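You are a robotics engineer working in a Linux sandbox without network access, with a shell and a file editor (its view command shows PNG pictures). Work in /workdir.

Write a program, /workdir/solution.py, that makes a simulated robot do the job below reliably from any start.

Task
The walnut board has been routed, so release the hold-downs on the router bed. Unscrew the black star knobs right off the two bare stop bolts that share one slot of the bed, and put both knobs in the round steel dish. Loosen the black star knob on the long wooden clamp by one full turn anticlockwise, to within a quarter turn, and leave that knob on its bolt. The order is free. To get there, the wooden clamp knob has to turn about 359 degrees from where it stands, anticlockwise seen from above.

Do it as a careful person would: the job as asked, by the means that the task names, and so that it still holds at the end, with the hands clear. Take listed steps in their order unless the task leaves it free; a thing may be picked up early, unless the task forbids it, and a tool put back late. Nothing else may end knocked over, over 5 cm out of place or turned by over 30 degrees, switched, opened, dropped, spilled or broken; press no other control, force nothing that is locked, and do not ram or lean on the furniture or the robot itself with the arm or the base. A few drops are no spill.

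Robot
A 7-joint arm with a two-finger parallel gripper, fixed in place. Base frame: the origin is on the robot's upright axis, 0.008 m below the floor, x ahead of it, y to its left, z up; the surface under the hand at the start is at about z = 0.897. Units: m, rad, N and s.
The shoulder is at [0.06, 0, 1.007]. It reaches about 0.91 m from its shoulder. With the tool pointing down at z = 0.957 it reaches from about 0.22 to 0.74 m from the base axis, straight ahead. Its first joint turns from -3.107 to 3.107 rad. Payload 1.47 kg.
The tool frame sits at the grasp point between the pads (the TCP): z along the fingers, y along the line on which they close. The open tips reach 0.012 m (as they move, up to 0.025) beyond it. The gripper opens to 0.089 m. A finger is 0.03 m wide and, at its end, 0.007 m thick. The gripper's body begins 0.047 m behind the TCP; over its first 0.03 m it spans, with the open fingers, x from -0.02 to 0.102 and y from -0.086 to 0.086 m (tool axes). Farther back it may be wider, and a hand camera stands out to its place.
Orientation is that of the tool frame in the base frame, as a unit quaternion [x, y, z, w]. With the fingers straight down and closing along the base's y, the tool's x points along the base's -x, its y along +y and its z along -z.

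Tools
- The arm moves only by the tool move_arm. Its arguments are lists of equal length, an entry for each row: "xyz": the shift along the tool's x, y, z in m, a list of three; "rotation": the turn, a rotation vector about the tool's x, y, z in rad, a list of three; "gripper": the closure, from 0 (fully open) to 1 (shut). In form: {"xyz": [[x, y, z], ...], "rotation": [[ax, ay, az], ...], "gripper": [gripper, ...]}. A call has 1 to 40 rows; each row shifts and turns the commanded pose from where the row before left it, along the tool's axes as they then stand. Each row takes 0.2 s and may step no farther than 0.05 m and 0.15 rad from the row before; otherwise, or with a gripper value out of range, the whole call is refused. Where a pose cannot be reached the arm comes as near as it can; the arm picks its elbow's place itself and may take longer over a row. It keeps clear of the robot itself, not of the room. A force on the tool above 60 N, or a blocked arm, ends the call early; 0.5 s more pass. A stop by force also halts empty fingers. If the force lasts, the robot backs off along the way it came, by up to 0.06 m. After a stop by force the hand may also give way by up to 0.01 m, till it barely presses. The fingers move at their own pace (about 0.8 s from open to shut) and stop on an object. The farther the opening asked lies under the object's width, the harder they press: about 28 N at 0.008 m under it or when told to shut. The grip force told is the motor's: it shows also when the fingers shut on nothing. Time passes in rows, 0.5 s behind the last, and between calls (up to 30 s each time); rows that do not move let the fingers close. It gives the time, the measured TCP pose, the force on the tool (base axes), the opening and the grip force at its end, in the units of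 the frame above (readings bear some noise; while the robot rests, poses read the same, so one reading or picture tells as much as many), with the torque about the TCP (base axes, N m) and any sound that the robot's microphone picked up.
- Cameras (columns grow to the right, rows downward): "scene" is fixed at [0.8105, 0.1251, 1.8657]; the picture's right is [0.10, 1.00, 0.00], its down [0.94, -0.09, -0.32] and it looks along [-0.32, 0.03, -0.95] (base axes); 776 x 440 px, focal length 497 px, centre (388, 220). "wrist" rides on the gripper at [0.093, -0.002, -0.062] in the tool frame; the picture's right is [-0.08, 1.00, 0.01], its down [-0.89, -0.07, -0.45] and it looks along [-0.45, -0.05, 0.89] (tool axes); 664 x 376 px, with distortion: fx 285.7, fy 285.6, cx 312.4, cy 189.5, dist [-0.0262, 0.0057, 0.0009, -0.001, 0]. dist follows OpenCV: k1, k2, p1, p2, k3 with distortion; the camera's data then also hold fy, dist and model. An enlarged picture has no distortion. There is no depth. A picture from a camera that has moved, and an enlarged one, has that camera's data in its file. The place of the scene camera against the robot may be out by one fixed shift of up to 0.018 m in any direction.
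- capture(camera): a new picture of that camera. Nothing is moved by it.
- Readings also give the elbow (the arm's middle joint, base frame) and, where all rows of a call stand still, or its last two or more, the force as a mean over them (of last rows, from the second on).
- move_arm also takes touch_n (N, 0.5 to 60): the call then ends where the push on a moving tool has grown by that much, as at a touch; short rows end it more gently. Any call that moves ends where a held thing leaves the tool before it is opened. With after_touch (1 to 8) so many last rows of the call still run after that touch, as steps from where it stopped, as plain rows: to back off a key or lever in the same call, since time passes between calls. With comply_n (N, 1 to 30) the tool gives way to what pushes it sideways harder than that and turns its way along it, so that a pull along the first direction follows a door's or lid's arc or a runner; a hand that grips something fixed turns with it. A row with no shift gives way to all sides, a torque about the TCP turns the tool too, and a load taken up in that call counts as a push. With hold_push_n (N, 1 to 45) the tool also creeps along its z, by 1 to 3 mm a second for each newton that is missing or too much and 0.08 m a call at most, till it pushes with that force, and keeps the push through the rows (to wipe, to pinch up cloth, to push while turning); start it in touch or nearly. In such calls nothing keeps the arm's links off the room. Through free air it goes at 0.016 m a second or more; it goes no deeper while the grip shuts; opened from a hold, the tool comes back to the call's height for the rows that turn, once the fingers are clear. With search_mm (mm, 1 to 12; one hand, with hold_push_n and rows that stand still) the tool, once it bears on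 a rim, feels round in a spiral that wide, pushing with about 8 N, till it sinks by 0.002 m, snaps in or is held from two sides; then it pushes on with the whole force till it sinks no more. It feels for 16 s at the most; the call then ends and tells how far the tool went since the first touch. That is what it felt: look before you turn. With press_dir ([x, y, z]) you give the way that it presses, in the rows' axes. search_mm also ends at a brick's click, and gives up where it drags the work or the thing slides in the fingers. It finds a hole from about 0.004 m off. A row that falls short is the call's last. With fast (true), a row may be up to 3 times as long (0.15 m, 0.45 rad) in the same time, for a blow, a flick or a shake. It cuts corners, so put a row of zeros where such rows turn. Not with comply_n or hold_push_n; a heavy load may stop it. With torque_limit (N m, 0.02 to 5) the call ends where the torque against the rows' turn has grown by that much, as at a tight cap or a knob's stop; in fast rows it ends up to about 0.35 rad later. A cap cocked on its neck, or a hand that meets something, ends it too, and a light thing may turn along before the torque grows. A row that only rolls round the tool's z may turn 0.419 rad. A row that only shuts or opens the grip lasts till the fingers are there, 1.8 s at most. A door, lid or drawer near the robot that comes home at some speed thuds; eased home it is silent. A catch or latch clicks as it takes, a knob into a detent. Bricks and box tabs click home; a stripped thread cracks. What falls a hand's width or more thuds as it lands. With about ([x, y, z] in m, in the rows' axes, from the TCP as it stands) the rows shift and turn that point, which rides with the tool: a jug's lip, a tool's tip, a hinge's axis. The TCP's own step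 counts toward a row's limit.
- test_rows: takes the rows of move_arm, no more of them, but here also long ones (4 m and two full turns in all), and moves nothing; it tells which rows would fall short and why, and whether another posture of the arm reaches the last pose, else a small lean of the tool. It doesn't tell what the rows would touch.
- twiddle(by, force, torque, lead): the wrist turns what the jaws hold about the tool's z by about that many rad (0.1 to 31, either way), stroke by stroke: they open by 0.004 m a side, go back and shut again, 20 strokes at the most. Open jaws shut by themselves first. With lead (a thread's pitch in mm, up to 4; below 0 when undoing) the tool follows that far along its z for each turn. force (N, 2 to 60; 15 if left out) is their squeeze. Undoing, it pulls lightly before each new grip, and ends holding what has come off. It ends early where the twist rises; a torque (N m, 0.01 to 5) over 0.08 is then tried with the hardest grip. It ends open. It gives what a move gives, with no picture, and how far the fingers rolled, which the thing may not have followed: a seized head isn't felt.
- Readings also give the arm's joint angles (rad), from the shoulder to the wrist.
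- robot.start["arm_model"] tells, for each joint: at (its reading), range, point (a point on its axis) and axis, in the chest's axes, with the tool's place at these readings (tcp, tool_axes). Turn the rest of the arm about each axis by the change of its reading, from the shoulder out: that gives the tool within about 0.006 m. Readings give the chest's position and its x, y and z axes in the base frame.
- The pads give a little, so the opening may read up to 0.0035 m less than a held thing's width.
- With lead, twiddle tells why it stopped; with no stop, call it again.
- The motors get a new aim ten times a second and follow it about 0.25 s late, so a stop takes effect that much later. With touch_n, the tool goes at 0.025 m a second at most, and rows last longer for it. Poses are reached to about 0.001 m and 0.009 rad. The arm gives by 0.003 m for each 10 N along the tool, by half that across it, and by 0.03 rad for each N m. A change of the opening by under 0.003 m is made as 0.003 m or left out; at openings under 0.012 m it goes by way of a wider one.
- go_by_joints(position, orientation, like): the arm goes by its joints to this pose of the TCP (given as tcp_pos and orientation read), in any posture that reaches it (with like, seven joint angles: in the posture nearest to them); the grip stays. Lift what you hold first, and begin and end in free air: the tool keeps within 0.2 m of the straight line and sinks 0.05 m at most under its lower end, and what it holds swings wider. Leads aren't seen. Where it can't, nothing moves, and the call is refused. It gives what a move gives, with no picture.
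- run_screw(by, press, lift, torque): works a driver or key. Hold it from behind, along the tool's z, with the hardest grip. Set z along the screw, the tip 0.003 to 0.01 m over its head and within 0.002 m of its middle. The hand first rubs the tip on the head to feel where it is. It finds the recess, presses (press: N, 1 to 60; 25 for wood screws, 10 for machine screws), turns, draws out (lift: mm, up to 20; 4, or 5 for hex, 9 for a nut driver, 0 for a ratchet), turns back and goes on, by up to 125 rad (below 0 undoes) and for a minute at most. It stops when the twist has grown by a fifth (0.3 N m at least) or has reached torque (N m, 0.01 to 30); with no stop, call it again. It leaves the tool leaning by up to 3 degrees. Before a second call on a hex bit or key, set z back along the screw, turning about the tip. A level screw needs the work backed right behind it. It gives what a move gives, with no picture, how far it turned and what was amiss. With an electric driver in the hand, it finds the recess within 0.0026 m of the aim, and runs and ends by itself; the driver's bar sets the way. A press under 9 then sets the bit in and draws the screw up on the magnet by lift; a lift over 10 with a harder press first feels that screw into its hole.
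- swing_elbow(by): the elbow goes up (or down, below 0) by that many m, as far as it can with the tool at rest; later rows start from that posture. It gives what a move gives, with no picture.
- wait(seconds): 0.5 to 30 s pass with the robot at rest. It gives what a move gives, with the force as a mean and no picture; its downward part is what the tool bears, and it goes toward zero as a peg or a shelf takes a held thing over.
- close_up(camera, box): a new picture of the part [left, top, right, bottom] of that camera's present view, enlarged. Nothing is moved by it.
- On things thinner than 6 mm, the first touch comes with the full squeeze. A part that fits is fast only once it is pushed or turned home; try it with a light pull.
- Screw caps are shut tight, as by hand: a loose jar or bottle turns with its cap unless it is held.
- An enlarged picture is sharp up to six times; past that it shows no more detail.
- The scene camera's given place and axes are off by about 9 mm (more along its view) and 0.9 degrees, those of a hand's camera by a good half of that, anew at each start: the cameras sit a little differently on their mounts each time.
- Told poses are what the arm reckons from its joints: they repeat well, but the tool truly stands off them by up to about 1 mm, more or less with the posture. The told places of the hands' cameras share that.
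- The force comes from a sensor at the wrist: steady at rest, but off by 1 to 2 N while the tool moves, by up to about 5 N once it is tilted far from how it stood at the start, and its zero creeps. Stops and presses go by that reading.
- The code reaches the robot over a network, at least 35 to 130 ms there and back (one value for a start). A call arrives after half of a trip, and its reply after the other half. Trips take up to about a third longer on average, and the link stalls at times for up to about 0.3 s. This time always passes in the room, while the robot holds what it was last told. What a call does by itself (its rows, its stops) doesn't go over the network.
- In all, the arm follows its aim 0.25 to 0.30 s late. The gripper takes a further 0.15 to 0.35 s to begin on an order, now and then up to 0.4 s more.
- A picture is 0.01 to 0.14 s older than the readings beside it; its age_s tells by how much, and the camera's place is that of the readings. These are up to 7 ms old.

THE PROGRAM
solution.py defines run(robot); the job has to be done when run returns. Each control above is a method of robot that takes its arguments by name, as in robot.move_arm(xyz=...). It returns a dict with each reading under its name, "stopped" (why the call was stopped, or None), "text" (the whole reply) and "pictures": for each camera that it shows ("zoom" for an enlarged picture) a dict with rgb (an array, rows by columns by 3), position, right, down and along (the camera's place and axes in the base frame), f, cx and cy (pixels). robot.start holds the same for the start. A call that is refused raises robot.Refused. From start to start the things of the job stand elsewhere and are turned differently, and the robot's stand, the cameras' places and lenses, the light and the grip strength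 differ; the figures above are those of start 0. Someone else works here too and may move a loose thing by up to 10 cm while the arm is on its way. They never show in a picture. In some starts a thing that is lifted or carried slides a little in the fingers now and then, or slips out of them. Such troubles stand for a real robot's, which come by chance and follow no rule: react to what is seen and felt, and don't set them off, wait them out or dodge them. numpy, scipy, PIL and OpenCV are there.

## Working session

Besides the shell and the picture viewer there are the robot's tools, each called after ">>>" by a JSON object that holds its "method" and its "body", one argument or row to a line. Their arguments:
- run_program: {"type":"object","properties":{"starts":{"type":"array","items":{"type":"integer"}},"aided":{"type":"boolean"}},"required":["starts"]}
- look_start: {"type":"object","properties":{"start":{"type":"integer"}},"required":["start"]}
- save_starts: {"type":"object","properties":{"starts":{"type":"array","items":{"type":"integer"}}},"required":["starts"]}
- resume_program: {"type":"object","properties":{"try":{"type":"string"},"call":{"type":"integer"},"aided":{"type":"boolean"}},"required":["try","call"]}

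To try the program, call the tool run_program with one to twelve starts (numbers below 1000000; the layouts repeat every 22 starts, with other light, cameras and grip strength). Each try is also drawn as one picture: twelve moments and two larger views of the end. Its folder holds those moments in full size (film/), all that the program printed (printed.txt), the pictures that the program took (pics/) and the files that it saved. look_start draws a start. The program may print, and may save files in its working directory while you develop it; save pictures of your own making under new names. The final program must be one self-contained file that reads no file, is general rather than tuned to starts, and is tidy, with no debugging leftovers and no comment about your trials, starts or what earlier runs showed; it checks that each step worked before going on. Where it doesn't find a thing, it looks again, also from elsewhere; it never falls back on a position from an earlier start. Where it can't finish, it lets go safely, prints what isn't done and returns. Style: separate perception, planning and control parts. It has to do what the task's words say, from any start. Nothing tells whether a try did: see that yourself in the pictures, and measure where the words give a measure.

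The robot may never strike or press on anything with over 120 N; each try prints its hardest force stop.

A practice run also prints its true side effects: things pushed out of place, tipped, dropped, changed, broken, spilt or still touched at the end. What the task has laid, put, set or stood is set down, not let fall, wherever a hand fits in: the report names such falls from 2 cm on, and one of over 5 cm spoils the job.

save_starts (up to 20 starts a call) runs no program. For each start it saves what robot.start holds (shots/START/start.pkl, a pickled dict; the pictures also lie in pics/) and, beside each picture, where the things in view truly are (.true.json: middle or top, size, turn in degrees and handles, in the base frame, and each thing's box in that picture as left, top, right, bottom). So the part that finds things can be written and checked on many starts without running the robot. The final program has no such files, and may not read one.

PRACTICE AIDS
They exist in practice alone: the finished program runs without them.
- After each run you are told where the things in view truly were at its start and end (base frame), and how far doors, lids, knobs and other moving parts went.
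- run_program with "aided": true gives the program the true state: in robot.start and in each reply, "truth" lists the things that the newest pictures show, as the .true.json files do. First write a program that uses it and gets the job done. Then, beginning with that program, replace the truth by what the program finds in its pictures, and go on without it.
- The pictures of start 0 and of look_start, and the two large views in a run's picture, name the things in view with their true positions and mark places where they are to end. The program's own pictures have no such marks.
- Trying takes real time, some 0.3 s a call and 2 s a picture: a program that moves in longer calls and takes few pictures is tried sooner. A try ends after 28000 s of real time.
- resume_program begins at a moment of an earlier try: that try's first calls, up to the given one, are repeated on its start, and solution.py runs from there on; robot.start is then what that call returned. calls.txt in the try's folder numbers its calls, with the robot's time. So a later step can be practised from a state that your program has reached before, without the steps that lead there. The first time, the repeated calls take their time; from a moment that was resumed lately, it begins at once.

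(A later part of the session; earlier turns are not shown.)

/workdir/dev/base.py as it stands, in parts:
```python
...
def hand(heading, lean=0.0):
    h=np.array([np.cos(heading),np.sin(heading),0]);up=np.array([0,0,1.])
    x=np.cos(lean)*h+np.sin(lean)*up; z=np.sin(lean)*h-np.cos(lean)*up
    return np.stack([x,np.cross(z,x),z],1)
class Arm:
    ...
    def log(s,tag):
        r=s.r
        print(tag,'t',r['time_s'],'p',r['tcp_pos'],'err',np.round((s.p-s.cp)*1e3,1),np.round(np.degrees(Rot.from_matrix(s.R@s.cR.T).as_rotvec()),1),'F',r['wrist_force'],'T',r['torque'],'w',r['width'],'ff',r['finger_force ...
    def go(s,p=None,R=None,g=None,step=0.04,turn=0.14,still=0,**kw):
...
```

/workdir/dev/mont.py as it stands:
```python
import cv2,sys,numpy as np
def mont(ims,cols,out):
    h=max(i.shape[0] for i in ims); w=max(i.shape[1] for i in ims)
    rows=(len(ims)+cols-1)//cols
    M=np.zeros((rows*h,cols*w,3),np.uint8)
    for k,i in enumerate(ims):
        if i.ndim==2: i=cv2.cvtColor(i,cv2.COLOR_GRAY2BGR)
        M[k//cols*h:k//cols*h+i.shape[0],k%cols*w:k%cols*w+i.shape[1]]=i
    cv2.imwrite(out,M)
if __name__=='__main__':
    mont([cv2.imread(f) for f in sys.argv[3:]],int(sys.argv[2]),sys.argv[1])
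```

View /workdir/dev/m1.png

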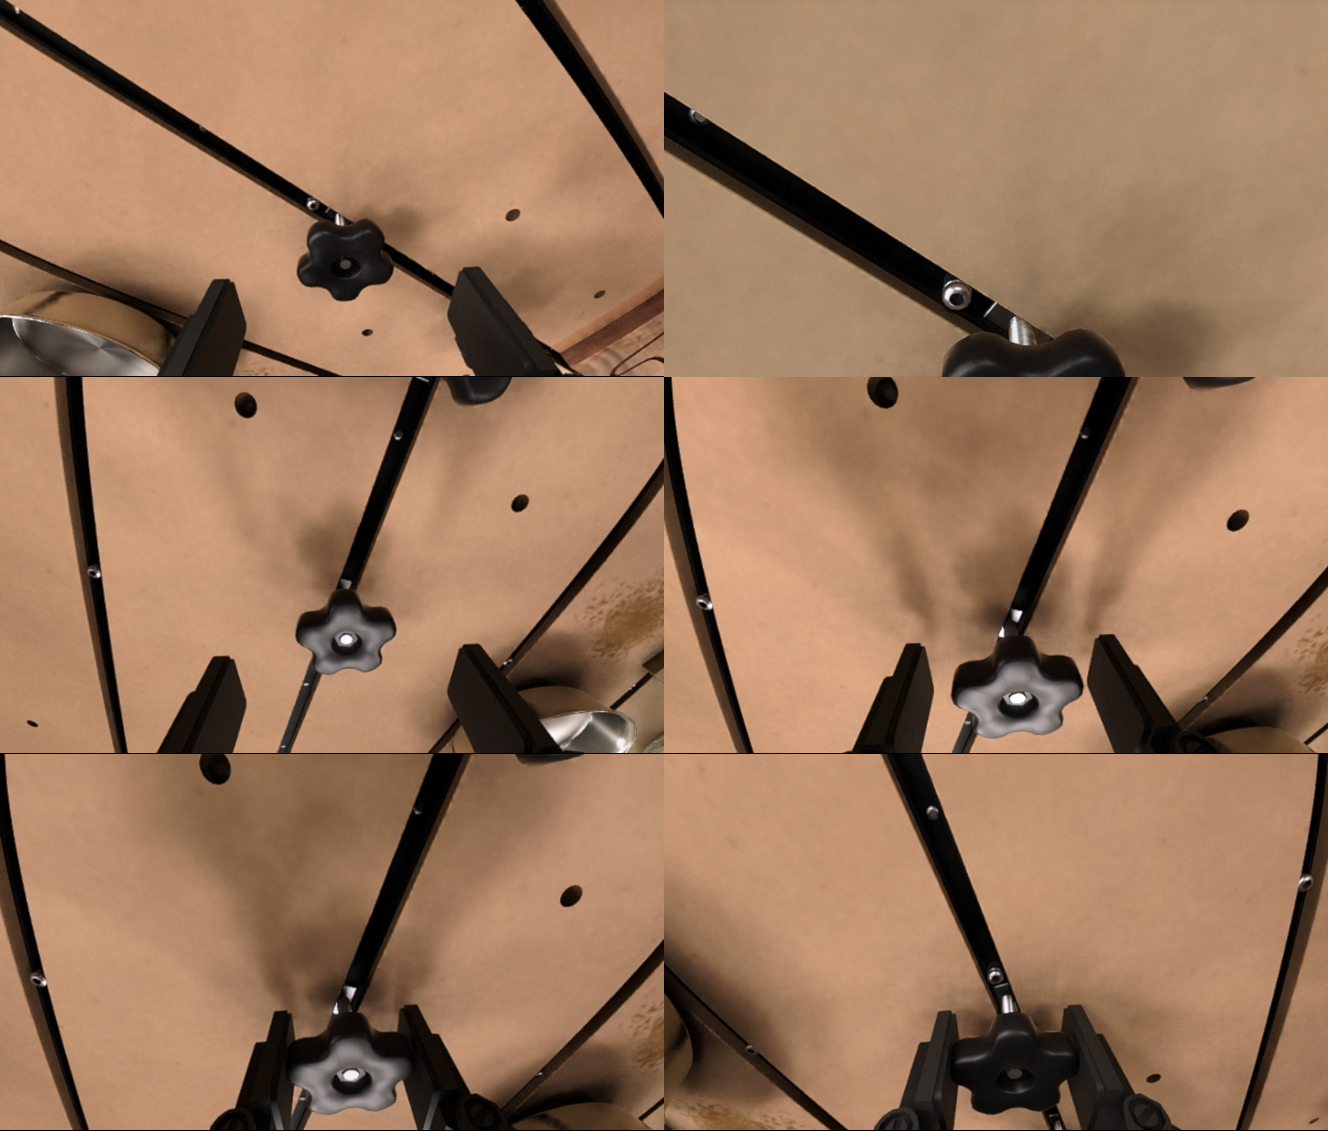

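```bash
cd /workdir; cat >> dev/base.py <<'E'
def zoom(robot,arm,P,half):
    w=robot.start['pictures']['wrist'];R0=Rot.from_quat(robot.start['orientation']).as_matrix()
    M=arm.R@R0.T
    pos=arm.p+M@(w['position']-robot.start['tcp_pos']);d=np.array(P)-pos
    z=d@(M@w['along']);u=w['cx']+w['f']*(d@(M@w['right']))/z;v=w['cy']+w['f']*(d@(M@w['down']))/z
    h=half/z*w['f']
    return robot.close_up(camera='wrist',box=[int(max(0,u-h)),int(max(0,v-h)),int(min(663,u+h)),int(min(375,v+h))])
E
cat dev/base.py > solution.py; cat >> solution.py <<'E'
def run(robot):
    T={t['name']:t for t in robot.start['truth']}
    k=T['front stop knob']; c=np.array(k['handles'][0]); top=k['foot_top_z'][1]
    a=Arm(robot); D=np.radians
    a.go([c[0],c[1],top+0.10],hand(D(130)))
    h=np.array([np.cos(D(130)),np.sin(D(130)),0]);up=np.array([0,0,1.]);c0=np.array([c[0],c[1],top])
    for off,dz,lean in((-0.07,0.03,15),(-0.04,0.03,0),(0,0.025,0),(0.05,-0.005,-10),(0.05,-0.012,-22)):
        if off>0: a.go(c0+off*h+max(dz,0.025)*up)
        a.go(c0+off*h+dz*up,hand(D(130),D(lean)),still=1,touch_n=10);a.log('view');zoom(robot,a,c0-0.008*up,0.045)
    a.go(c0+0.05*h+0.04*up,hand(D(130)))
    a.go(c0+0.04*up,g=1.0,still=4)
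    a.go(c0+0.04*up+0.012*h);a.log('closed')
    r=a.go(c0+0.01*up+0.012*h,step=0.002,touch_n=3);a.log('touch');print(r['text'])
    a.cp=a.p.copy();a.go(still=1);a.log('rest')
    a.go(c0+0.04*up);a.log('up')
    h0=D(-49+72)
    a.go(R=hand(h0),g=0.25)
    z=top+0.003
    a.go([c[0],c[1],z]);a.log('down');robot.capture(camera='wrist')
    for i in range(30):
        a.go(g=1.0);a.log('grip')
        if i==0: robot.capture(camera='wrist')
        z+=0.4*0.00125
        a.go([c[0],c[1],z],hand(h0+D(144)));a.log('turn')
        r=a.go([c[0],c[1],z+0.003],still=2);a.log('pull');print(r['joint angles'],r.get('mean force'),[(t['centre'],t.get('yaw'),t.get('tilt')) for t in r['truth'] if 'front' in t['name']])
        if abs(r['wrist_force'][2])<2.5: break
        a.go([c[0],c[1],z]);a.go(g=0.25);a.go(R=hand(h0),turn=0.4)
    print(i,r['text'])
    a.go([c[0],c[1],z+0.05]);a.log('lift');robot.capture(camera='wrist')
    d=T['knob dish'];dc=np.array(d['centre']);bed=d['foot_top_z'][0]
    a.go([dc[0],dc[1],z+0.05],hand(D(100)));a.log('over');robot.capture(camera='wrist')
    r=a.go([dc[0],dc[1],bed+0.015],step=0.003,touch_n=3);a.log('set');a.cp=a.p.copy();robot.capture(camera='wrist')
    print([t for t in r['truth'] if 'front' in t['name']])
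    r=a.go(g=0.25);print(r['text']);a.go([dc[0],dc[1],bed+0.13]);robot.capture(camera='wrist')
    c=np.array(T['wooden clamp knob']['handles'][0]);c0=c+0.005*up
    a.go(c0+0.06*up,hand(D(130)))
    for off,dz,lean in((-0.07,0.04,15),(0,0.03,0)):
        a.go(c0+off*h+dz*up,hand(D(130),D(lean)),still=1);a.log('view');zoom(robot,a,c0-0.008*up,0.045)
    h0=D(20)
    a.go(c0+0.04*up,hand(h0));robot.capture(camera='wrist');a.go(c0+0.003*up,touch_n=6);a.log('down');robot.capture(camera='wrist')
    a.go(g=1.0);a.log('grip');robot.capture(camera='wrist')
    for i in range(1,7):
        a.go(R=hand(h0+D(24*i)),still=1);a.log('turn')
    robot.capture(camera='wrist');a.go(g=0.25);a.go(c0+0.06*up)
E
```

```text
(no output)
```

>>> {"method": "run_program", "body": {
  "starts": [4],
  "aided": true
}}

```text
start 4: the program ran to its end; ended at 197 s after 115 calls; force stops 0; side effects: none; picture: runs/005_start4/film.png
truly, at the start (base frame, m): front stop bolt middle [0.547, 0.179, 0.814], slid to -0.4188 (shut -0.426, open 0.891); knob dish middle [0.61, -0.02, 0.826], turned -166.0 degrees; rear stop bolt middle [0.644, 0.263, 0.814], slid to -0.577 (shut -0.713, open 0.604); wooden clamp knob middle [0.475, 0.492, 0.865], turned to -129.2 degrees (shut -180.0, open 1800.0); front stop knob middle [0.547, 0.18, 0.832], turned -49.0 degrees; primary mouse button middle [0.235, 0.336, 0.827], slid to -0.0 (shut 0.0, open 0.001); scroll wheel middle [0.225, 0.329, 0.827], turned to 0.0 degrees (shut 0.0, open 360.0); secondary mouse button middle [0.216, 0.323, 0.827], slid to -0.0 (shut 0.0, open 0.001); computer mouse middle [0.211, 0.35, 0.823], turned -56.0 degrees; jog wheel middle [0.348, 0.459, 0.852], turned to 0.0 degrees (shut 0.0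, open 360.0); rear stop knob middle [0.645, 0.263, 0.832], turned -49.0 degrees; step selector dial middle [0.4, 0.491, 0.853], turned to 0.0 degrees (shut -35.0, open 35.0); axis selector dial middle [0.377, 0.512, 0.853], turned to -15.0 degrees (shut -45.0, open 45.0); jog pendant middle [0.383, 0.496, 0.825], turned -44.0 degrees
truly, at the end (base frame, m): front stop bolt middle [0.547, 0.178, 0.814], slid to -0.4198 (shut -0.426, open 0.891); knob dish middle [0.61, -0.02, 0.826], turned -166.0 degrees; rear stop bolt middle [0.644, 0.263, 0.814], slid to -0.577 (shut -0.713, open 0.604); wooden clamp knob middle [0.473, 0.49, 0.866], turned to 14.7 degrees (shut -180.0, open 1800.0); wooden clamp washer middle [0.473, 0.49, 0.834], slid to 0.0001 (shut -0.002, open 0.007); emergency stop button middle [0.417, 0.531, 0.861], slid to 0.0 (shut 0.0, open 0.004); wooden clamp bolt middle [0.473, 0.49, 0.829], slid to -0.0032 (shut -0.16, open 1.157); step selector dial middle [0.4, 0.491, 0.853], turned to 0.0 degrees (shut -35.0, open 35.0); wooden clamp arm middle [0.492, 0.503, 0.824], turned to 0.0 degrees (shut 0.0, open 80.0); axis selector dial middle [0.377, 0.512, 0.853], turned to -15.0 degrees (shut -45.0, open 45.0); jog pendant middle [0.383, 0.496, 0.825], turned -44.0 degrees; jog wheel middle [0.348, 0.459, 0.852], turned to 0.0 degrees (shut 0.0, open 360.0); brass setting block middle [0.338, 0.567, 0.816], turned -49.0 degrees; glue bottle middle [0.618, 0.709, 0.888], turned 95.0 degrees; rear stop knob middle [0.645, 0.263, 0.832], turned -49.0 degrees; primary mouse button middle [0.235, 0.336, 0.827], slid to -0.0 (shut 0.0, open 0.001)
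truly, parts that move: front stop bolt slides from -426 (shut) to 891 (open) mm: -418.8 at the start, -421.7 to -418.5 on the way, -419.8 at the end; rear stop bolt slides from -713 (shut) to 604 (open) mm: -577 at the start, -577 to -577 on the way, -577 at the end; wooden clamp knob turns from -180 (shut) to 1800 (open) degrees: -129.2 at the start, -129.2 to 14.7 on the way, 14.7 at the end; primary mouse button slides from 0 (shut) to 1 (open) mm: -0 at the start, -0 to -0 on the way, -0 at the end; scroll wheel turns from 0 (shut) to 360 (open) degrees: 0 at the start, 0 to 0 on the way, 0 at the end; secondary mouse button slides from 0 (shut) to 1 (open) mm: -0 at the start, -0 to -0 on the way, -0 at the end; jog wheel turns from 0 (shut) to 360 (open) degrees: 0 at the start, 0 to 0 on the way, 0 at the end; step selector dial turns from -35 (shut) to 35 (open) degrees: 0 at the start, 0 to 0 on the way, 0 at the end
T [-0.06, -0.03, 0.01] w 0.048 ff 23.0 j7 -2.044 stopped in row 20: the force on the tool changed by as much as was asked; the commanded pose now lies on the row's line, as far along as the tool got
[{'name': 'front stop bolt', 'centre': [0.547, 0.178, 0.814], 'handles': [[0.547, 0.178, 0.824]], 'moves': 'slides', 'axis': [0.75, 0.66, 0.0], 'now': -0.4198, 'shut_open': [-0.426, 0.891]}, {'name': 'front stop knob', 'centre': [0.609, -0.021, 0.834], 'size': [0.048, 0.049, 0.023], 'yaw': 25.0, 'tilt': 0, 'foot_top_z': [0.822, 0.846], 'handles': [[0.61, -0.021, 0.84]]}]
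time_s: 169.6
tcp_pos: [0.6107, -0.0202, 0.8427]
orientation: [0.641, 0.768, -0.001, 0.001]
wrist_force: [0.1, 0.3, -0.2]
mean force: [-0.16, 0.25, -0.17]
torque: [-0.05, 0.01, 0.01]
width: 0.0667
finger_force: 0.0
joint angles: [0.55, 0.504, -0.663, 1.859, 0.386, 0.908, -2.044]
elbow: [0.2291, 0.066, 1.243]
joints allow a turn about the tool's z of: [5.585, -1.222]
chest position: [0.0001, 0.0001, 1.007]
chest axes: [[1.0, 0.0, 0.0], [0.0, 1.0, 0.0], [0.0, 0.0, 1.0]]
view t 175.9 p [0.5184, 0.4378, 0.916] err [-1.6 -0.6  0. ] [ 0.2 -0.1  0.1] F [0.2, 0.2, -0.2] T [-0.02, 0.03, 0.01] w 0.0667 ff 0.1 j7 -1.787 
view t 177.4 p [0.4726, 0.4911, 0.9054] err [-2.4 -0.9 -0.6] [0.  0.  0.2] F [0.0, 0.1, -0.1] T [-0.02, 0.0, 0.01] w 0.0667 ff 0.0 j7 -1.529 
down t 183.3 p [0.4735, 0.4911, 0.8777] err [-1.5 -0.9 -1.3] [ 0.1 -0.1  0.3] F [0.1, 0.0, 0.0] T [-0.02, 0.01, 0.01] w 0.0667 ff 0.2 j7 0.258 
grip t 185.4 p [0.4735, 0.4915, 0.8782] err [-1.5 -0.5 -0.8] [0.1 0.  0.4] F [0.4, 3.6, 0.1] T [-0.27, 0.05, 0.0] w 0.0484 ff 22.3 j7 0.257 
turn t 187.0 p [0.474, 0.4907, 0.8782] err [-1.  -1.3 -0.8] [0.1 0.  0. ] F [0.5, 0.1, -0.1] T [-0.03, -0.01, -0.06] w 0.0484 ff 22.9 j7 -0.124 
turn t 188.5 p [0.4745, 0.4901, 0.8785] err [-0.5 -1.9 -0.5] [-0.1  0.1  0.1] F [2.2, -1.8, -0.2] T [-0.06, -0.05, 0.05] w 0.0484 ff 23.0 j7 -0.522 
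turn t 189.9 p [0.4755, 0.4903, 0.8782] err [ 0.5 -1.7 -0.8] [-0.1 -0.1 -0.1] F [5.5, -0.2, -0.2] T [0.0, -0.01, -0.03] w 0.0484 ff 22.8 j7 -0.904 
turn t 191.4 p [0.4763, 0.4904, 0.8787] err [ 1.3 -1.6 -0.3] [-0.2 -0.  -0.1] F [6.4, 0.0, -0.2] T [-0.43, 0.5, 0.01] w 0.0484 ff 23.0 j7 -1.302 
turn t 192.9 p [0.4758, 0.4898, 0.8786] err [ 0.8 -2.2 -0.4] [-0.  -0.4 -0.1] F [3.7, -2.6, -0.2] T [0.08, -0.19, 0.01] w 0.0484 ff 23.2 j7 -1.684 
turn t 194.3 p [0.4754, 0.49, 0.8787] err [ 0.4 -2.  -0.3] [ 0.1 -0.2  0.3] F [2.7, -2.3, -0.4] T [-0.09, -0.14, 0.0] w 0.0484 ff 22.5 j7 -2.073
```

```bash
cd /workdir/runs/005_start4; grep -E '^(view|closed|touch|rest|up|down|grip|pull|lift|over|set|\[[-0-9]|[0-9]+ time|sound|stopp)' printed.txt | cut -c1-190 | head -52; ls pics | grep png | tr '\n' ' '; cd /workdir;  python3 dev/mont.py dev/m1.png 3 runs/005_start4/pics/*zoom.png
```

```text
view t 7.1 p [0.5919, 0.125, 0.8724] err [-0.1 -0.4 -0.6] [ 0.  -0.2  0.1] F [0.1, 0.1, 0.0] T [-0.03, 0.02, 0.01] w 0.0887 ff 0.1 j7 -2.423 
view t 9.2 p [0.5725, 0.1479, 0.8726] err [-0.2 -0.5 -0.4] [-0.   0.3 -0.1] F [-0.1, 0.2, -0.1] T [-0.03, -0.02, 0.0] w 0.0887 ff 0.0 j7 -2.185 
view t 11.8 p [0.5469, 0.1786, 0.8674] err [-0.1 -0.4 -0.6] [-0.   0.3 -0.1] F [0.0, -0.1, 0.0] T [0.01, 0.0, 0.0] w 0.0887 ff 0.1 j7 -2.11 
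view t 15.1 p [0.5145, 0.2174, 0.8382] err [-0.4  0.1  0.2] [ 0.  -0.1  0.1] F [-0.4, 0.0, -0.1] T [0.01, -0.07, 0.01] w 0.0887 ff 0.0 j7 -1.805 
view t 18.6 p [0.5144, 0.2167, 0.8309] err [-0.5 -0.6 -0.1] [-0.1 -0.1  0.1] F [-0.2, -0.2, 0.0] T [0.03, -0.03, 0.02] w 0.0887 ff 0.2 j7 -1.555 
closed t 22.7 p [0.5382, 0.1875, 0.8825] err [-1.1 -0.7 -0.5] [0.2 0.1 0.2] F [-0.1, 0.2, 0.2] T [-0.03, -0.02, 0.0] w 0.0 ff 18.3 j7 -2.061 
touch t 25.4 p [0.5391, 0.1883, 0.8677] err [-0.2  0.1 14.7] [0.2 0.2 0.2] F [-0.5, 0.1, 0.3] T [-0.03, -0.04, 0.0] w 0.0 ff 18.3 j7 -2.075 stopped in row 10: the force on the tool changed b
stopped in row 10: the force on the tool changed by as much as was asked; the commanded pose now lies on the row's line, as far along as the tool got
rest t 26.4 p [0.5392, 0.1883, 0.8677] err [0.1 0.  0. ] [0.2 0.1 0.2] F [-0.3, 0.0, 0.2] T [-0.01, -0.04, 0.01] w 0.0 ff 18.7 j7 -2.075 
up t 27.3 p [0.5465, 0.1785, 0.8823] err [-0.5 -0.5 -0.7] [0.2 0.1 0.3] F [-0.1, 0.0, 0.2] T [0.0, -0.02, 0.0] w 0.0 ff 19.0 j7 -2.089 
down t 31.6 p [0.547, 0.1782, 0.8461] err [ 0.  -0.8  0.1] [-0.1  0.1  0.1] F [-0.2, -0.1, -0.3] T [0.0, -0.01, 0.01] w 0.0673 ff 0.1 j7 -0.372 
grip t 33.8 p [0.5468, 0.1784, 0.8458] err [-0.2 -0.6 -0.2] [-0.   0.1  0.2] F [-0.2, 0.1, 0.2] T [0.0, -0.03, 0.01] w 0.0484 ff 22.5 j7 -0.374 
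pull t 39.4 p [0.547, 0.177, 0.8462] err [ 0.  -2.  -3.3] [-0.2 -0.1  0.3] F [3.0, -2.1, -5.0] T [-0.17, -0.08, -0.02] w 0.0484 ff 22.9 j7 -2.697 
[0.757, 0.337, -0.433, 2.012, 0.182, 0.829, -2.697] [3.03, -2.03, -4.54] [([0.545, 0.177, 0.814], None, None), ([0.545, 0.176, 0.832], 95.0, 0)]
grip t 45.8 p [0.5474, 0.1783, 0.8467] err [ 0.4 -0.7  0.2] [ 0.  -0.1 -0. ] F [2.0, -1.7, 1.6] T [0.0, 0.02, 0.03] w 0.0484 ff 23.8 j7 -0.375 
pull t 51.3 p [0.5464, 0.1786, 0.8469] err [-0.6 -0.4 -3.1] [-0.3  0.   0.3] F [-0.1, -1.8, -4.3] T [-0.03, -0.05, 0.02] w 0.0484 ff 22.8 j7 -2.709 
[0.798, 0.344, -0.475, 2.007, 0.202, 0.84, -2.709] [0.7, -1.39, -3.27] [([0.547, 0.178, 0.814], None, None), ([0.547, 0.179, 0.833], -121.0, 0)]
grip t 59.2 p [0.5468, 0.1782, 0.8463] err [-0.2 -0.8 -0.7] [ 0.  -0.1 -0. ] F [0.3, -2.3, 0.0] T [-0.06, -0.03, 0.01] w 0.0484 ff 22.5 j7 -0.375 
pull t 64.8 p [0.5469, 0.1774, 0.8464] err [-0.1 -1.6 -4.1] [-0.3  0.   0.3] F [2.4, -2.0, -3.4] T [-0.19, -0.05, -0.01] w 0.0484 ff 23.0 j7 -2.698 
[0.763, 0.34, -0.438, 2.007, 0.185, 0.834, -2.698] [2.52, -1.59, -3.29] [([0.546, 0.177, 0.814], None, None), ([0.545, 0.177, 0.833], 23.0, 0)]
grip t 71.2 p [0.5473, 0.1783, 0.8469] err [ 0.3 -0.7 -0.6] [-0.1 -0.  -0. ] F [0.1, -1.8, 2.4] T [-0.06, 0.01, 0.02] w 0.0484 ff 23.1 j7 -0.372 
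pull t 76.7 p [0.547, 0.1781, 0.8468] err [ 0.  -0.9 -4.2] [-0.3 -0.2  0. ] F [0.2, -0.8, -4.6] T [-0.02, -0.06, 0.03] w 0.0484 ff 23.1 j7 -2.69 
[0.752, 0.337, -0.426, 2.011, 0.18, 0.831, -2.69] [1.14, -0.49, -3.68] [([0.546, 0.178, 0.814], None, None), ([0.548, 0.178, 0.834], 167.0, 0)]
grip t 82.9 p [0.5474, 0.1787, 0.8461] err [ 0.4 -0.3 -1.9] [-0.1 -0.1 -0. ] F [-0.2, 0.2, 0.0] T [-0.05, -0.03, 0.0] w 0.0484 ff 22.6 j7 -0.365 
pull t 88.4 p [0.5468, 0.1778, 0.8466] err [-0.2 -1.2 -4.9] [-0.4 -0.1  0.3] F [2.9, -1.6, -3.7] T [-0.04, -0.06, 0.0] w 0.0484 ff 23.1 j7 -2.702 
[0.785, 0.342, -0.461, 2.011, 0.194, 0.833, -2.702] [2.85, -1.62, -3.61] [([0.546, 0.178, 0.814], None, None), ([0.545, 0.178, 0.834], -50.0, 0)]
grip t 94.6 p [0.5473, 0.1781, 0.8459] err [ 0.3 -0.9 -2.6] [-0.1 -0.1 -0. ] F [0.4, -2.3, 0.2] T [-0.06, -0.03, 0.01] w 0.0484 ff 23.4 j7 -0.37 
pull t 100.1 p [0.5465, 0.1787, 0.8462] err [-0.5 -0.3 -5.8] [ 0.   0.  -0.1] F [0.5, -0.1, -5.3] T [0.07, -0.05, 0.03] w 0.0484 ff 22.7 j7 -2.693 
[0.754, 0.337, -0.428, 2.011, 0.187, 0.831, -2.693] [0.87, 0.31, -4.74] [([0.547, 0.178, 0.814], None, None), ([0.547, 0.177, 0.835], 94.0, 0)]
grip t 106.5 p [0.5471, 0.1783, 0.8464] err [ 0.1 -0.7 -2.6] [ 0.1 -0.1 -0. ] F [0.1, 0.1, 0.0] T [-0.02, 0.01, 0.01] w 0.0484 ff 22.9 j7 -0.37 
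pull t 112.1 p [0.5474, 0.1783, 0.8466] err [ 0.4 -0.7 -5.9] [-0.3  0.   0.1] F [2.6, -1.2, -2.5] T [-0.02, -0.08, 0.03] w 0.0484 ff 23.2 j7 -2.686 
[0.744, 0.337, -0.415, 2.007, 0.175, 0.833, -2.686] [2.56, -1.2, -2.41] [([0.546, 0.178, 0.814], None, None), ([0.547, 0.179, 0.836], -122.0, 0)]
grip t 118.5 p [0.5471, 0.1782, 0.846] err [ 0.1 -0.8 -3.5] [0.  0.  0.1] F [-0.1, 0.0, -0.1] T [-0.02, -0.04, 0.0] w 0.048 ff 22.3 j7 -0.368 
pull t 124.0 p [0.5472, 0.1783, 0.8464] err [ 0.2 -0.7 -6.6] [-0.4 -0.1  0.3] F [2.3, -0.9, -3.8] T [-0.05, -0.07, -0.02] w 0.048 ff 21.7 j7 -2.69 
[0.744, 0.337, -0.417, 2.007, 0.176, 0.833, -2.69] [2.32, -0.86, -3.82] [([0.547, 0.178, 0.814], None, None), ([0.545, 0.177, 0.836], 21.0, 0)]
grip t 130.6 p [0.5471, 0.1782, 0.8463] err [ 0.1 -0.8 -3.7] [0.1 0.2 0.1] F [-0.1, 0.3, 0.0] T [-0.08, -0.04, 0.0] w 0.048 ff 22.6 j7 -0.36 
pull t 136.1 p [0.5465, 0.1779, 0.8466] err [-0.5 -1.1 -6.9] [-0.3  0.3  0.1] F [-0.8, -0.5, -4.5] T [-0.2, -0.06, -0.02] w 0.048 ff 23.0 j7 -2.695 
[0.757, 0.34, -0.433, 2.004, 0.185, 0.841, -2.695] [0.1, 0.4, -3.94] [([0.546, 0.178, 0.814], None, None), ([0.548, 0.178, 0.837], 165.0, 0)]
grip t 142.5 p [0.5468, 0.1784, 0.8462] err [-0.2 -0.6 -4.3] [ 0.1 -0.1  0.1] F [-0.1, 0.2, 0.0] T [-0.05, -0.03, 0.0] w 0.048 ff 22.8 j7 -0.36 
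pull t 148.1 p [0.5475, 0.1773, 0.8466] err [ 0.5 -1.7 -7.4] [-0.4 -0.1  0.3] F [3.5, -2.3, -4.1] T [-0.21, -0.05, -0.01] w 0.048 ff 22.6 j7 -2.7 
[0.764, 0.34, -0.442, 2.005, 0.188, 0.834, -2.7] [3.35, -2.04, -3.99] [([0.546, 0.177, 0.814], None, None), ([0.545, 0.178, 0.837], -52.0, 0)]
grip t 154.1 p [0.5474, 0.1784, 0.846] err [ 0.4 -0.6 -5. ] [-0.1 -0.1  0.3] F [0.2, -2.2, -0.1] T [-0.05, -0.06, -0.02] w 0.048 ff 23.2 j7 -0.368 
pull t 159.6 p [0.5466, 0.1789, 0.8488] err [-0.4 -0.1 -5.7] [-0.2 -0.1  0.1] F [-0.2, 0.2, -0.7] T [-0.03, -0.03, 0.0] w 0.048 ff 22.0 j7 -2.695 
[0.771, 0.337, -0.445, 2.007, 0.188, 0.838, -2.695] [-0.15, 0.14, -0.62] [([0.547, 0.178, 0.814], None, None), ([0.547, 0.177, 0.84], 92.0, 0)]
10 time_s: 159.6
lift t 160.6 p [0.5467, 0.1784, 0.8958] err [-0.3 -0.6 -5.7] [-0.2 -0.1  0.1] F [-0.3, 0.6, -0.6] T [-0.1, -0.06, 0.01] w 0.048 ff 22.6 j7 -2.658 
over t 163.2 p [0.6099, -0.0202, 0.8955] err [-0.1 -0.2 -6. ] [-0.1 -0.1  0.4] F [-0.1, 0.5, -0.8] T [-0.08, -0.01, 0.01] w 0.048 ff 23.1 j7 -1.998 
set t 168.1 p [0.6107, -0.0202, 0.8427] err [ 0.7 -0.2 20.7] [-0.2 -0.   0.3] F [-0.2, 0.3, 0.2] T [-0.06, -0.03, 0.01] w 0.048 ff 23.0 j7 -2.044 stopped in row 20: the force on the tool cha
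view t 175.9 p [0.5184, 0.4378, 0.916] err [-1.6 -0.6  0. ] [ 0.2 -0.1  0.1] F [0.2, 0.2, -0.2] T [-0.02, 0.03, 0.01] w 0.0667 ff 0.1 j7 -1.787 
view t 177.4 p [0.4726, 0.4911, 0.9054] err [-2.4 -0.9 -0.6] [0.  0.  0.2] F [0.0, 0.1, -0.1] T [-0.02, 0.0, 0.01] w 0.0667 ff 0.0 j7 -1.529 
down t 183.3 p [0.4735, 0.4911, 0.8777] err [-1.5 -0.9 -1.3] [ 0.1 -0.1  0.3] F [0.1, 0.0, 0.0] T [-0.02, 0.01, 0.01] w 0.0667 ff 0.2 j7 0.258 
grip t 185.4 p [0.4735, 0.4915, 0.8782] err [-1.5 -0.5 -0.8] [0.1 0.  0.4] F [0.4, 3.6, 0.1] T [-0.27, 0.05, 0.0] w 0.0484 ff 22.3 j7 0.257 
000_scene.png 000_wrist.png 004_zoom.png 006_zoom.png 008_zoom.png 012_zoom.png 016_zoom.png 027_wrist.png 029_wrist.png 112_wrist.png 114_wrist.png 117_wrist.png 120_wrist.png 123_zoom.png 126_zoom.png 128_wrist.png 130_wrist.png 132_wrist.png 140_wrist.png 
```

View /workdir/dev/m1.png

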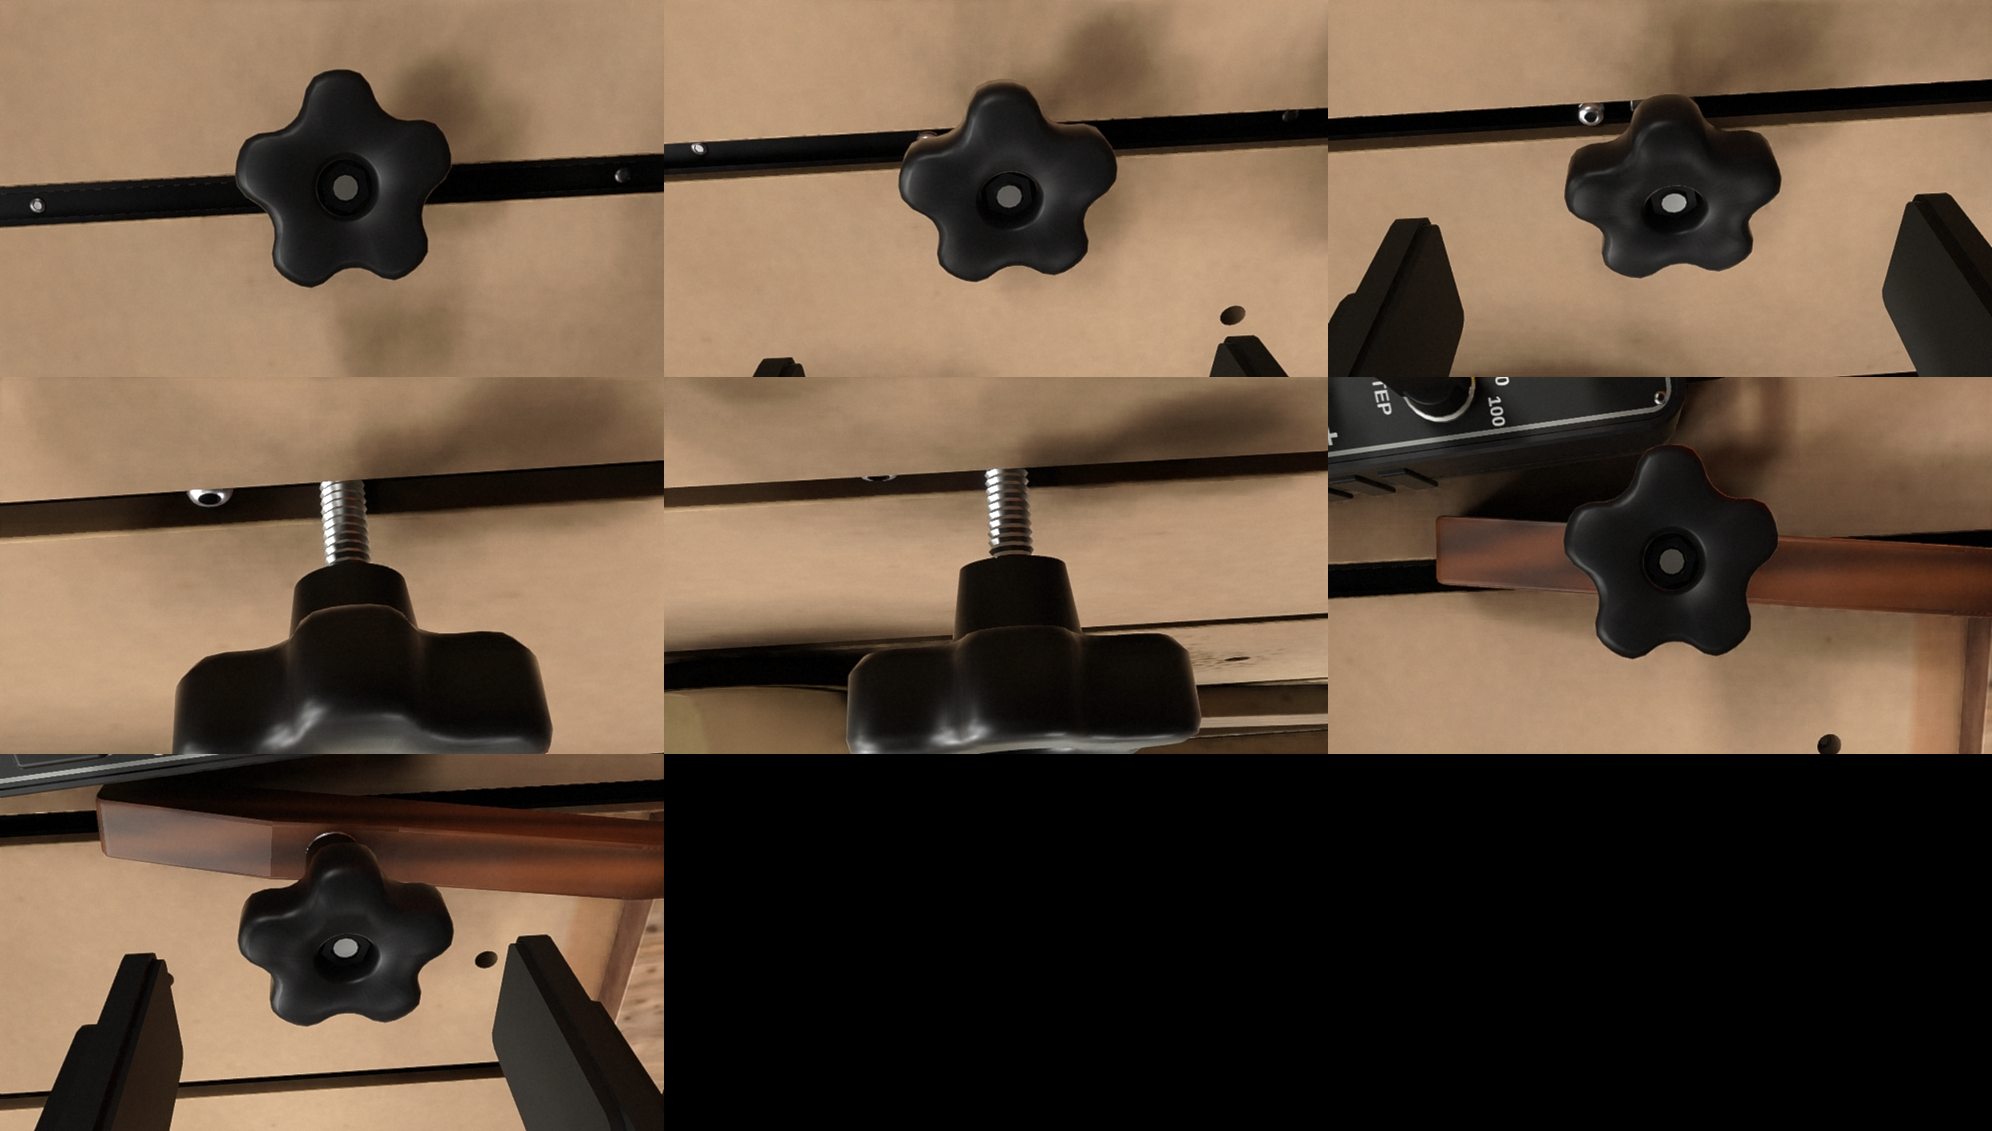

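```bash
cd /workdir;  python3 dev/mont.py dev/m1.png 2 runs/005_start4/pics/{029,112,114,117,120,128,132,140}_wrist.png; ls runs/005_start4 runs/005_start4/film
```

```text
runs/005_start4:
calls.txt
film
film.png
pics
printed.txt
solution.py

runs/005_start4/film:
00_0s.png
01_19s.png
02_31s.png
03_50s.png
04_69s.png
05_81s.png
06_99s.png
07_111s.png
08_135s.png
09_158s.png
10_177s.png
11_197s.png
```

View /workdir/dev/m1.png

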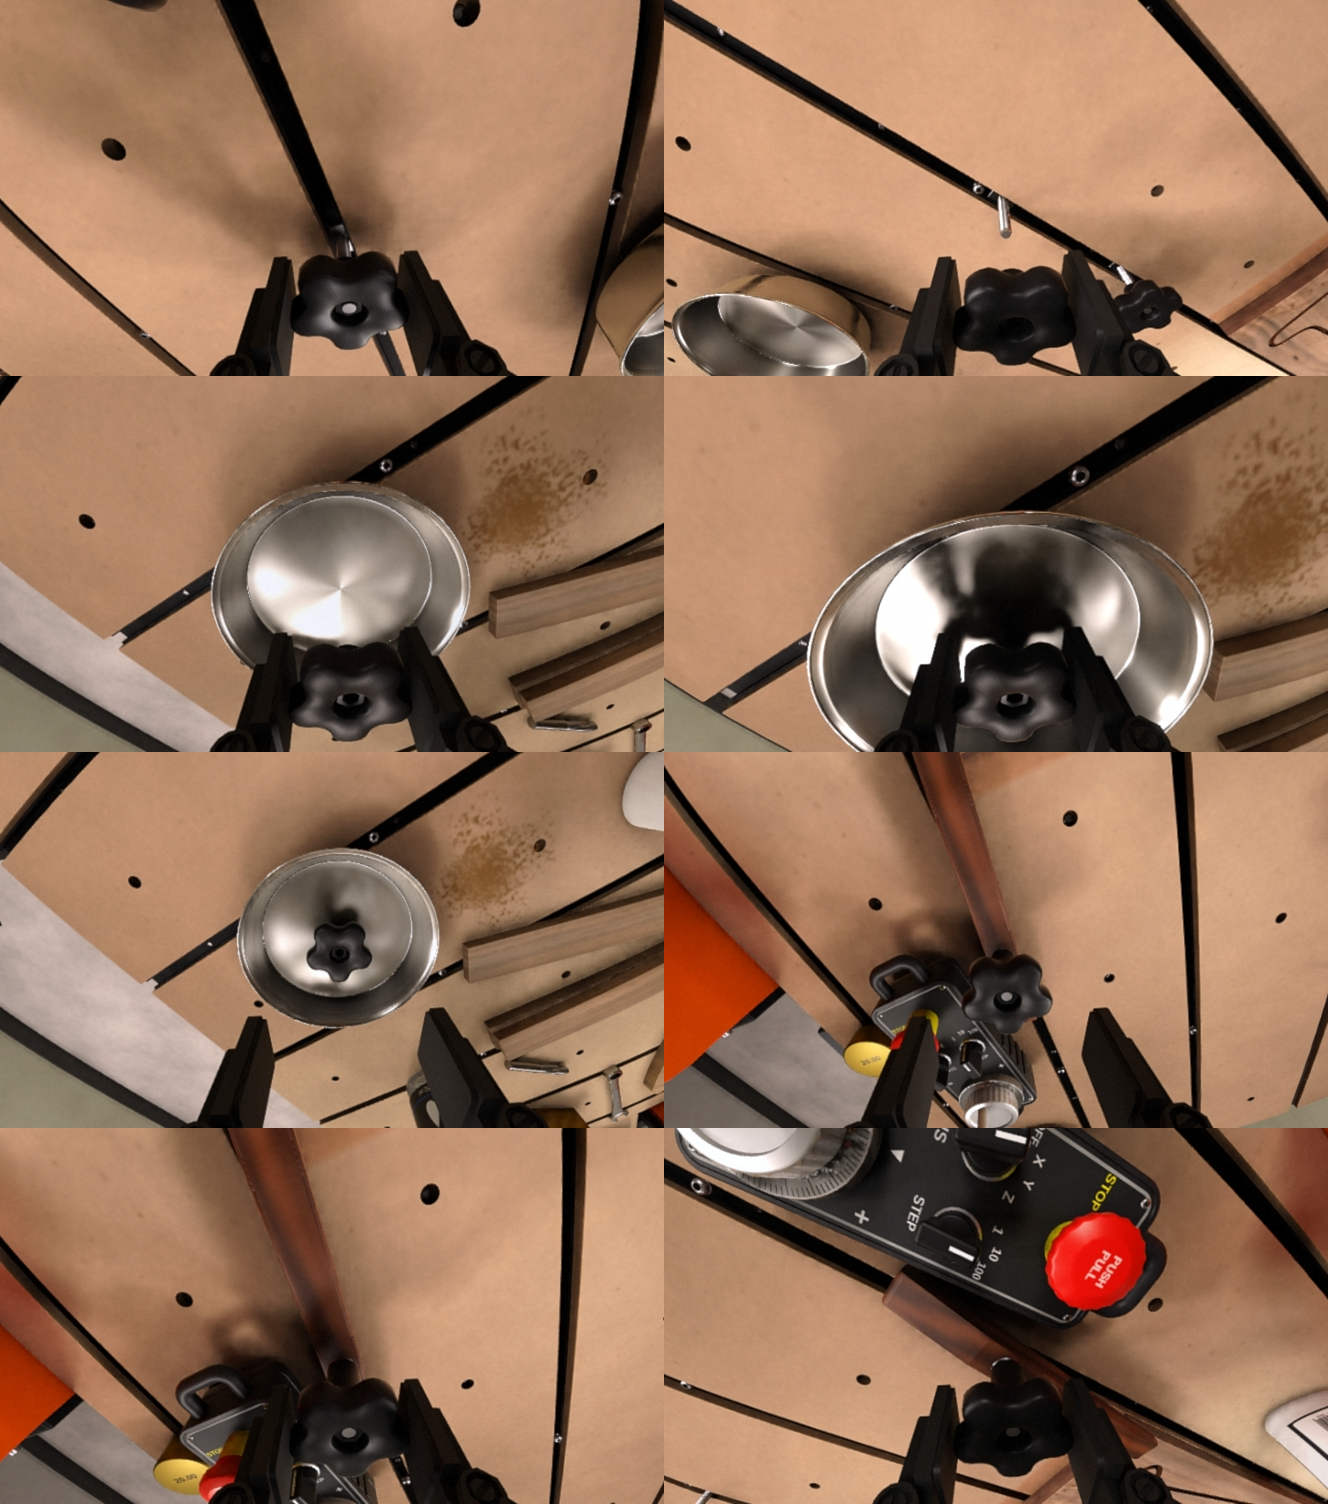

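```bash
cd /workdir; mkdir -p parts; cat > dev/base.py <<'E'
import numpy as np, pickle, cv2
from scipy.spatial.transform import Rotation as Rot
UP=np.array([0,0,1.]); D=np.radians
def level(a): return np.array([np.cos(a),np.sin(a),0.])
def az(v): return np.arctan2(v[1],v[0])
def wrap(a,p=2*np.pi): return (a+p/2)%p-p/2
def hand(heading, lean=0.0):
    h=level(heading)
    x=np.cos(lean)*h+np.sin(lean)*UP; z=np.sin(lean)*h-np.cos(lean)*UP
    return np.stack([x,np.cross(z,x),z],1)
SH=np.array([0.06,0,1.007])
def spare(p,heading,lean):
    z=hand(heading,lean)[:,2];v=p-0.247*z-SH;ax=v@z
    return 0.6488-np.hypot(ax,np.linalg.norm(v-ax*z)-0.076)
class Arm:
    def __init__(s,robot):
        s.robot=robot; s.T={}; s.take(robot.start); s.cp,s.cR=s.p.copy(),s.R.copy(); s.g=0.0
        rad=az(s.p-SH);s.h=rad+wrap(az(s.R[:,0])-rad);s.l=0.0;s.shots=[]
    def take(s,r):
        for t in r.get('truth',[]): s.T[t['name']]=t
        if 'tcp_pos' in r:
            s.r=r; s.p=np.array(r['tcp_pos']); s.R=Rot.from_quat(r['orientation']).as_matrix()
        return r
    def log(s,tag):
        r=s.r
        print(tag,'t',r['time_s'],'p',r['tcp_pos'],'err',np.round((s.p-s.cp)*1e3,1),np.round(np.degrees(Rot.from_matrix(s.R@s.cR.T).as_rotvec()),1),'F',r['wrist_force'],'T',r['torque'][2],'w',r['width'],'ff',r['finger_force'],'j',r['joint angles'],(r['stopped'] or '')[:40])
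    def go(s,p=None,h=None,l=None,g=None,step=0.03,turn=0.14,still=0,**kw):
        p=s.cp if p is None else np.array(p,float); h=s.h if h is None else h; l=s.l if l is None else l
        if g is not None: s.g=g
        n=max(1,int(np.ceil(max(np.linalg.norm(p-s.cp)/step,np.hypot(h-s.h,l-s.l)/turn))))
        xyz=[];rot=[];p0=s.cp.copy()
        for t in np.arange(1,n+1)/n:
            d=np.round(s.cR.T@(p0+t*(p-p0)-s.cp),4);rv=np.round(Rot.from_matrix(s.cR.T@hand(s.h+t*(h-s.h),s.l+t*(l-s.l))).as_rotvec(),4)
            s.cp=s.cp+s.cR@d;s.cR=s.cR@Rot.from_rotvec(rv).as_matrix();xyz.append(d.tolist());rot.append(rv.tolist())
        xyz+=[[0,0,0]]*still;rot+=[[0,0,0]]*still
        s.h,s.l=h,l
        r=s.take(s.robot.move_arm(xyz=xyz,rotation=rot,gripper=[s.g]*len(xyz),**kw))
        if r['stopped']:
            u=(p-p0)/max(1e-9,np.linalg.norm(p-p0));s.cp=p0+u*((s.p-p0)@u)
        return r
    def shot(s,tag,cam='wrist',P=None,half=0.045):
        r=s.robot.capture(camera=cam) if P is None else zoom(s.robot,s,P,half,cam)
        s.take(r)
        pic=dict(list(r['pictures'].values())[0]);pic['rgb']=cv2.imencode('.png',pic['rgb'])[1]
        s.shots.append(dict(tag=tag,cam=cam,pic=pic,p=s.p,R=s.R,truth=dict(s.T),w=s.r['width']))
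    def save(s): pickle.dump(s.shots,open('shots.pkl','wb'))
def zoom(robot,arm,P,half,cam='wrist'):
    w=robot.start['pictures'][cam];R0=Rot.from_quat(robot.start['orientation']).as_matrix()
    M=arm.R@R0.T if cam=='wrist' else np.eye(3)
    pos=arm.p+M@(w['position']-robot.start['tcp_pos']) if cam=='wrist' else w['position'];d=np.array(P)-pos
    z=d@(M@w['along']);u=w['cx']+w['f']*(d@(M@w['right']))/z;v=w['cy']+w['f']*(d@(M@w['down']))/z
    h=half/z*w['f'];H,W=w['rgb'].shape[:2]
    return robot.close_up(camera=cam,box=[int(max(0,u-h)),int(max(0,v-h)),int(min(W-1,u+h)),int(min(H-1,v+h))])
E
cat dev/base.py > solution.py; cat >> solution.py <<'E'
def run(robot):
    a=Arm(robot)
    z=a.p[2]+0.08
    a.go(a.p+0.08*UP)
    mid=az((np.array(a.T['knob dish']['centre'])+a.T['wooden clamp knob']['centre'])/2-SH)
    for d in(15,0,-15):
        p=SH+0.42*level(mid+D(d));p[2]=z
        a.go(p,mid+D(d),D(38),still=1);a.log('survey');a.shot('survey')
    a.shot('scene','scene')
    T=a.T;bed=T['knob dish']['foot_top_z'][0]
    c=np.array(T['wooden clamp knob']['centre'])+0.012*UP
    def knob(n):
        k=np.array(T[n+' stop bolt']['centre'] if n+' stop bolt' in T else T[n+' stop knob']['handles'][0]);k[2]=bed+0.64*(c[2]-0.012-bed);return k
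    f=knob('front');r=knob('rear');sl=az(r-f)
    p=(f+c)/2;p[2]=bed+0.3;p[:2]=(SH+0.45*level(az(p-SH)))[:2]
    a.go(p,sl,D(20))
    a.go(f+0.11*UP,sl,0)
    for name,k in(('front',f),('rear',r),('clamp',c)):
        rad=az(k-SH)
        if spare(k+0.1*UP,rad,0)>0.02:
            views=[(0.1,sl,0),(0.03,sl,D(22)),(0.035,sl+D(70),0),(0.1,sl+D(120),0),(0.035,sl+D(120),0)]
        else:
            lean=next(D(l) for l in range(0,50,2) if spare(k+0.08*UP,rad+D(36),D(l))>0.02)
            views=[(0.08,rad,lean),(0.03,rad-D(30),lean),(0.03,rad+D(36),lean)]
        a.go(k+views[0][0]*UP,views[0][1],views[0][2])
        for dz,h,l in views:
            a.go(k+dz*UP,h,l,still=1);a.log(name);a.shot(name,P=k-0.007*UP,half=0.05)
        a.go(k+0.08*UP)
    a.go(f+0.12*UP,sl+D(60),0)
    a.shot('scene','scene')
    d=np.array(T['knob dish']['centre']);d[2]=T['knob dish']['foot_top_z'][1]
    a.shot('dishzoom','scene',d,0.13)
    h=az(f-d)
    a.go(f+0.05*UP,h,0);a.shot('dish')
    for off,dz in((0.07,0.045),(0,0.1),(0.026,0.04),(-0.026,0.04)):
        a.go(d+off*level(h)+dz*UP,g=0.45,still=2);a.log('dish');a.shot('dish')
    a.go(g=1.0)
    for off in(0,0.025,0.036,0.042):
        q=d+off*level(h+np.pi/2)
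        a.go(q+0.032*UP);a.go(q-0.025*UP,step=0.002,touch_n=2.0)
        print('probe',off,'tip above bed %.4f'%(a.p[2]-0.025-bed),a.r['wrist_force'],a.T['knob dish']['size'])
        a.go(q+0.032*UP)
    a.go(d+0.1*UP,g=0.0);a.shot('dish')
    a.save()
E
```

```text
(no output)
```

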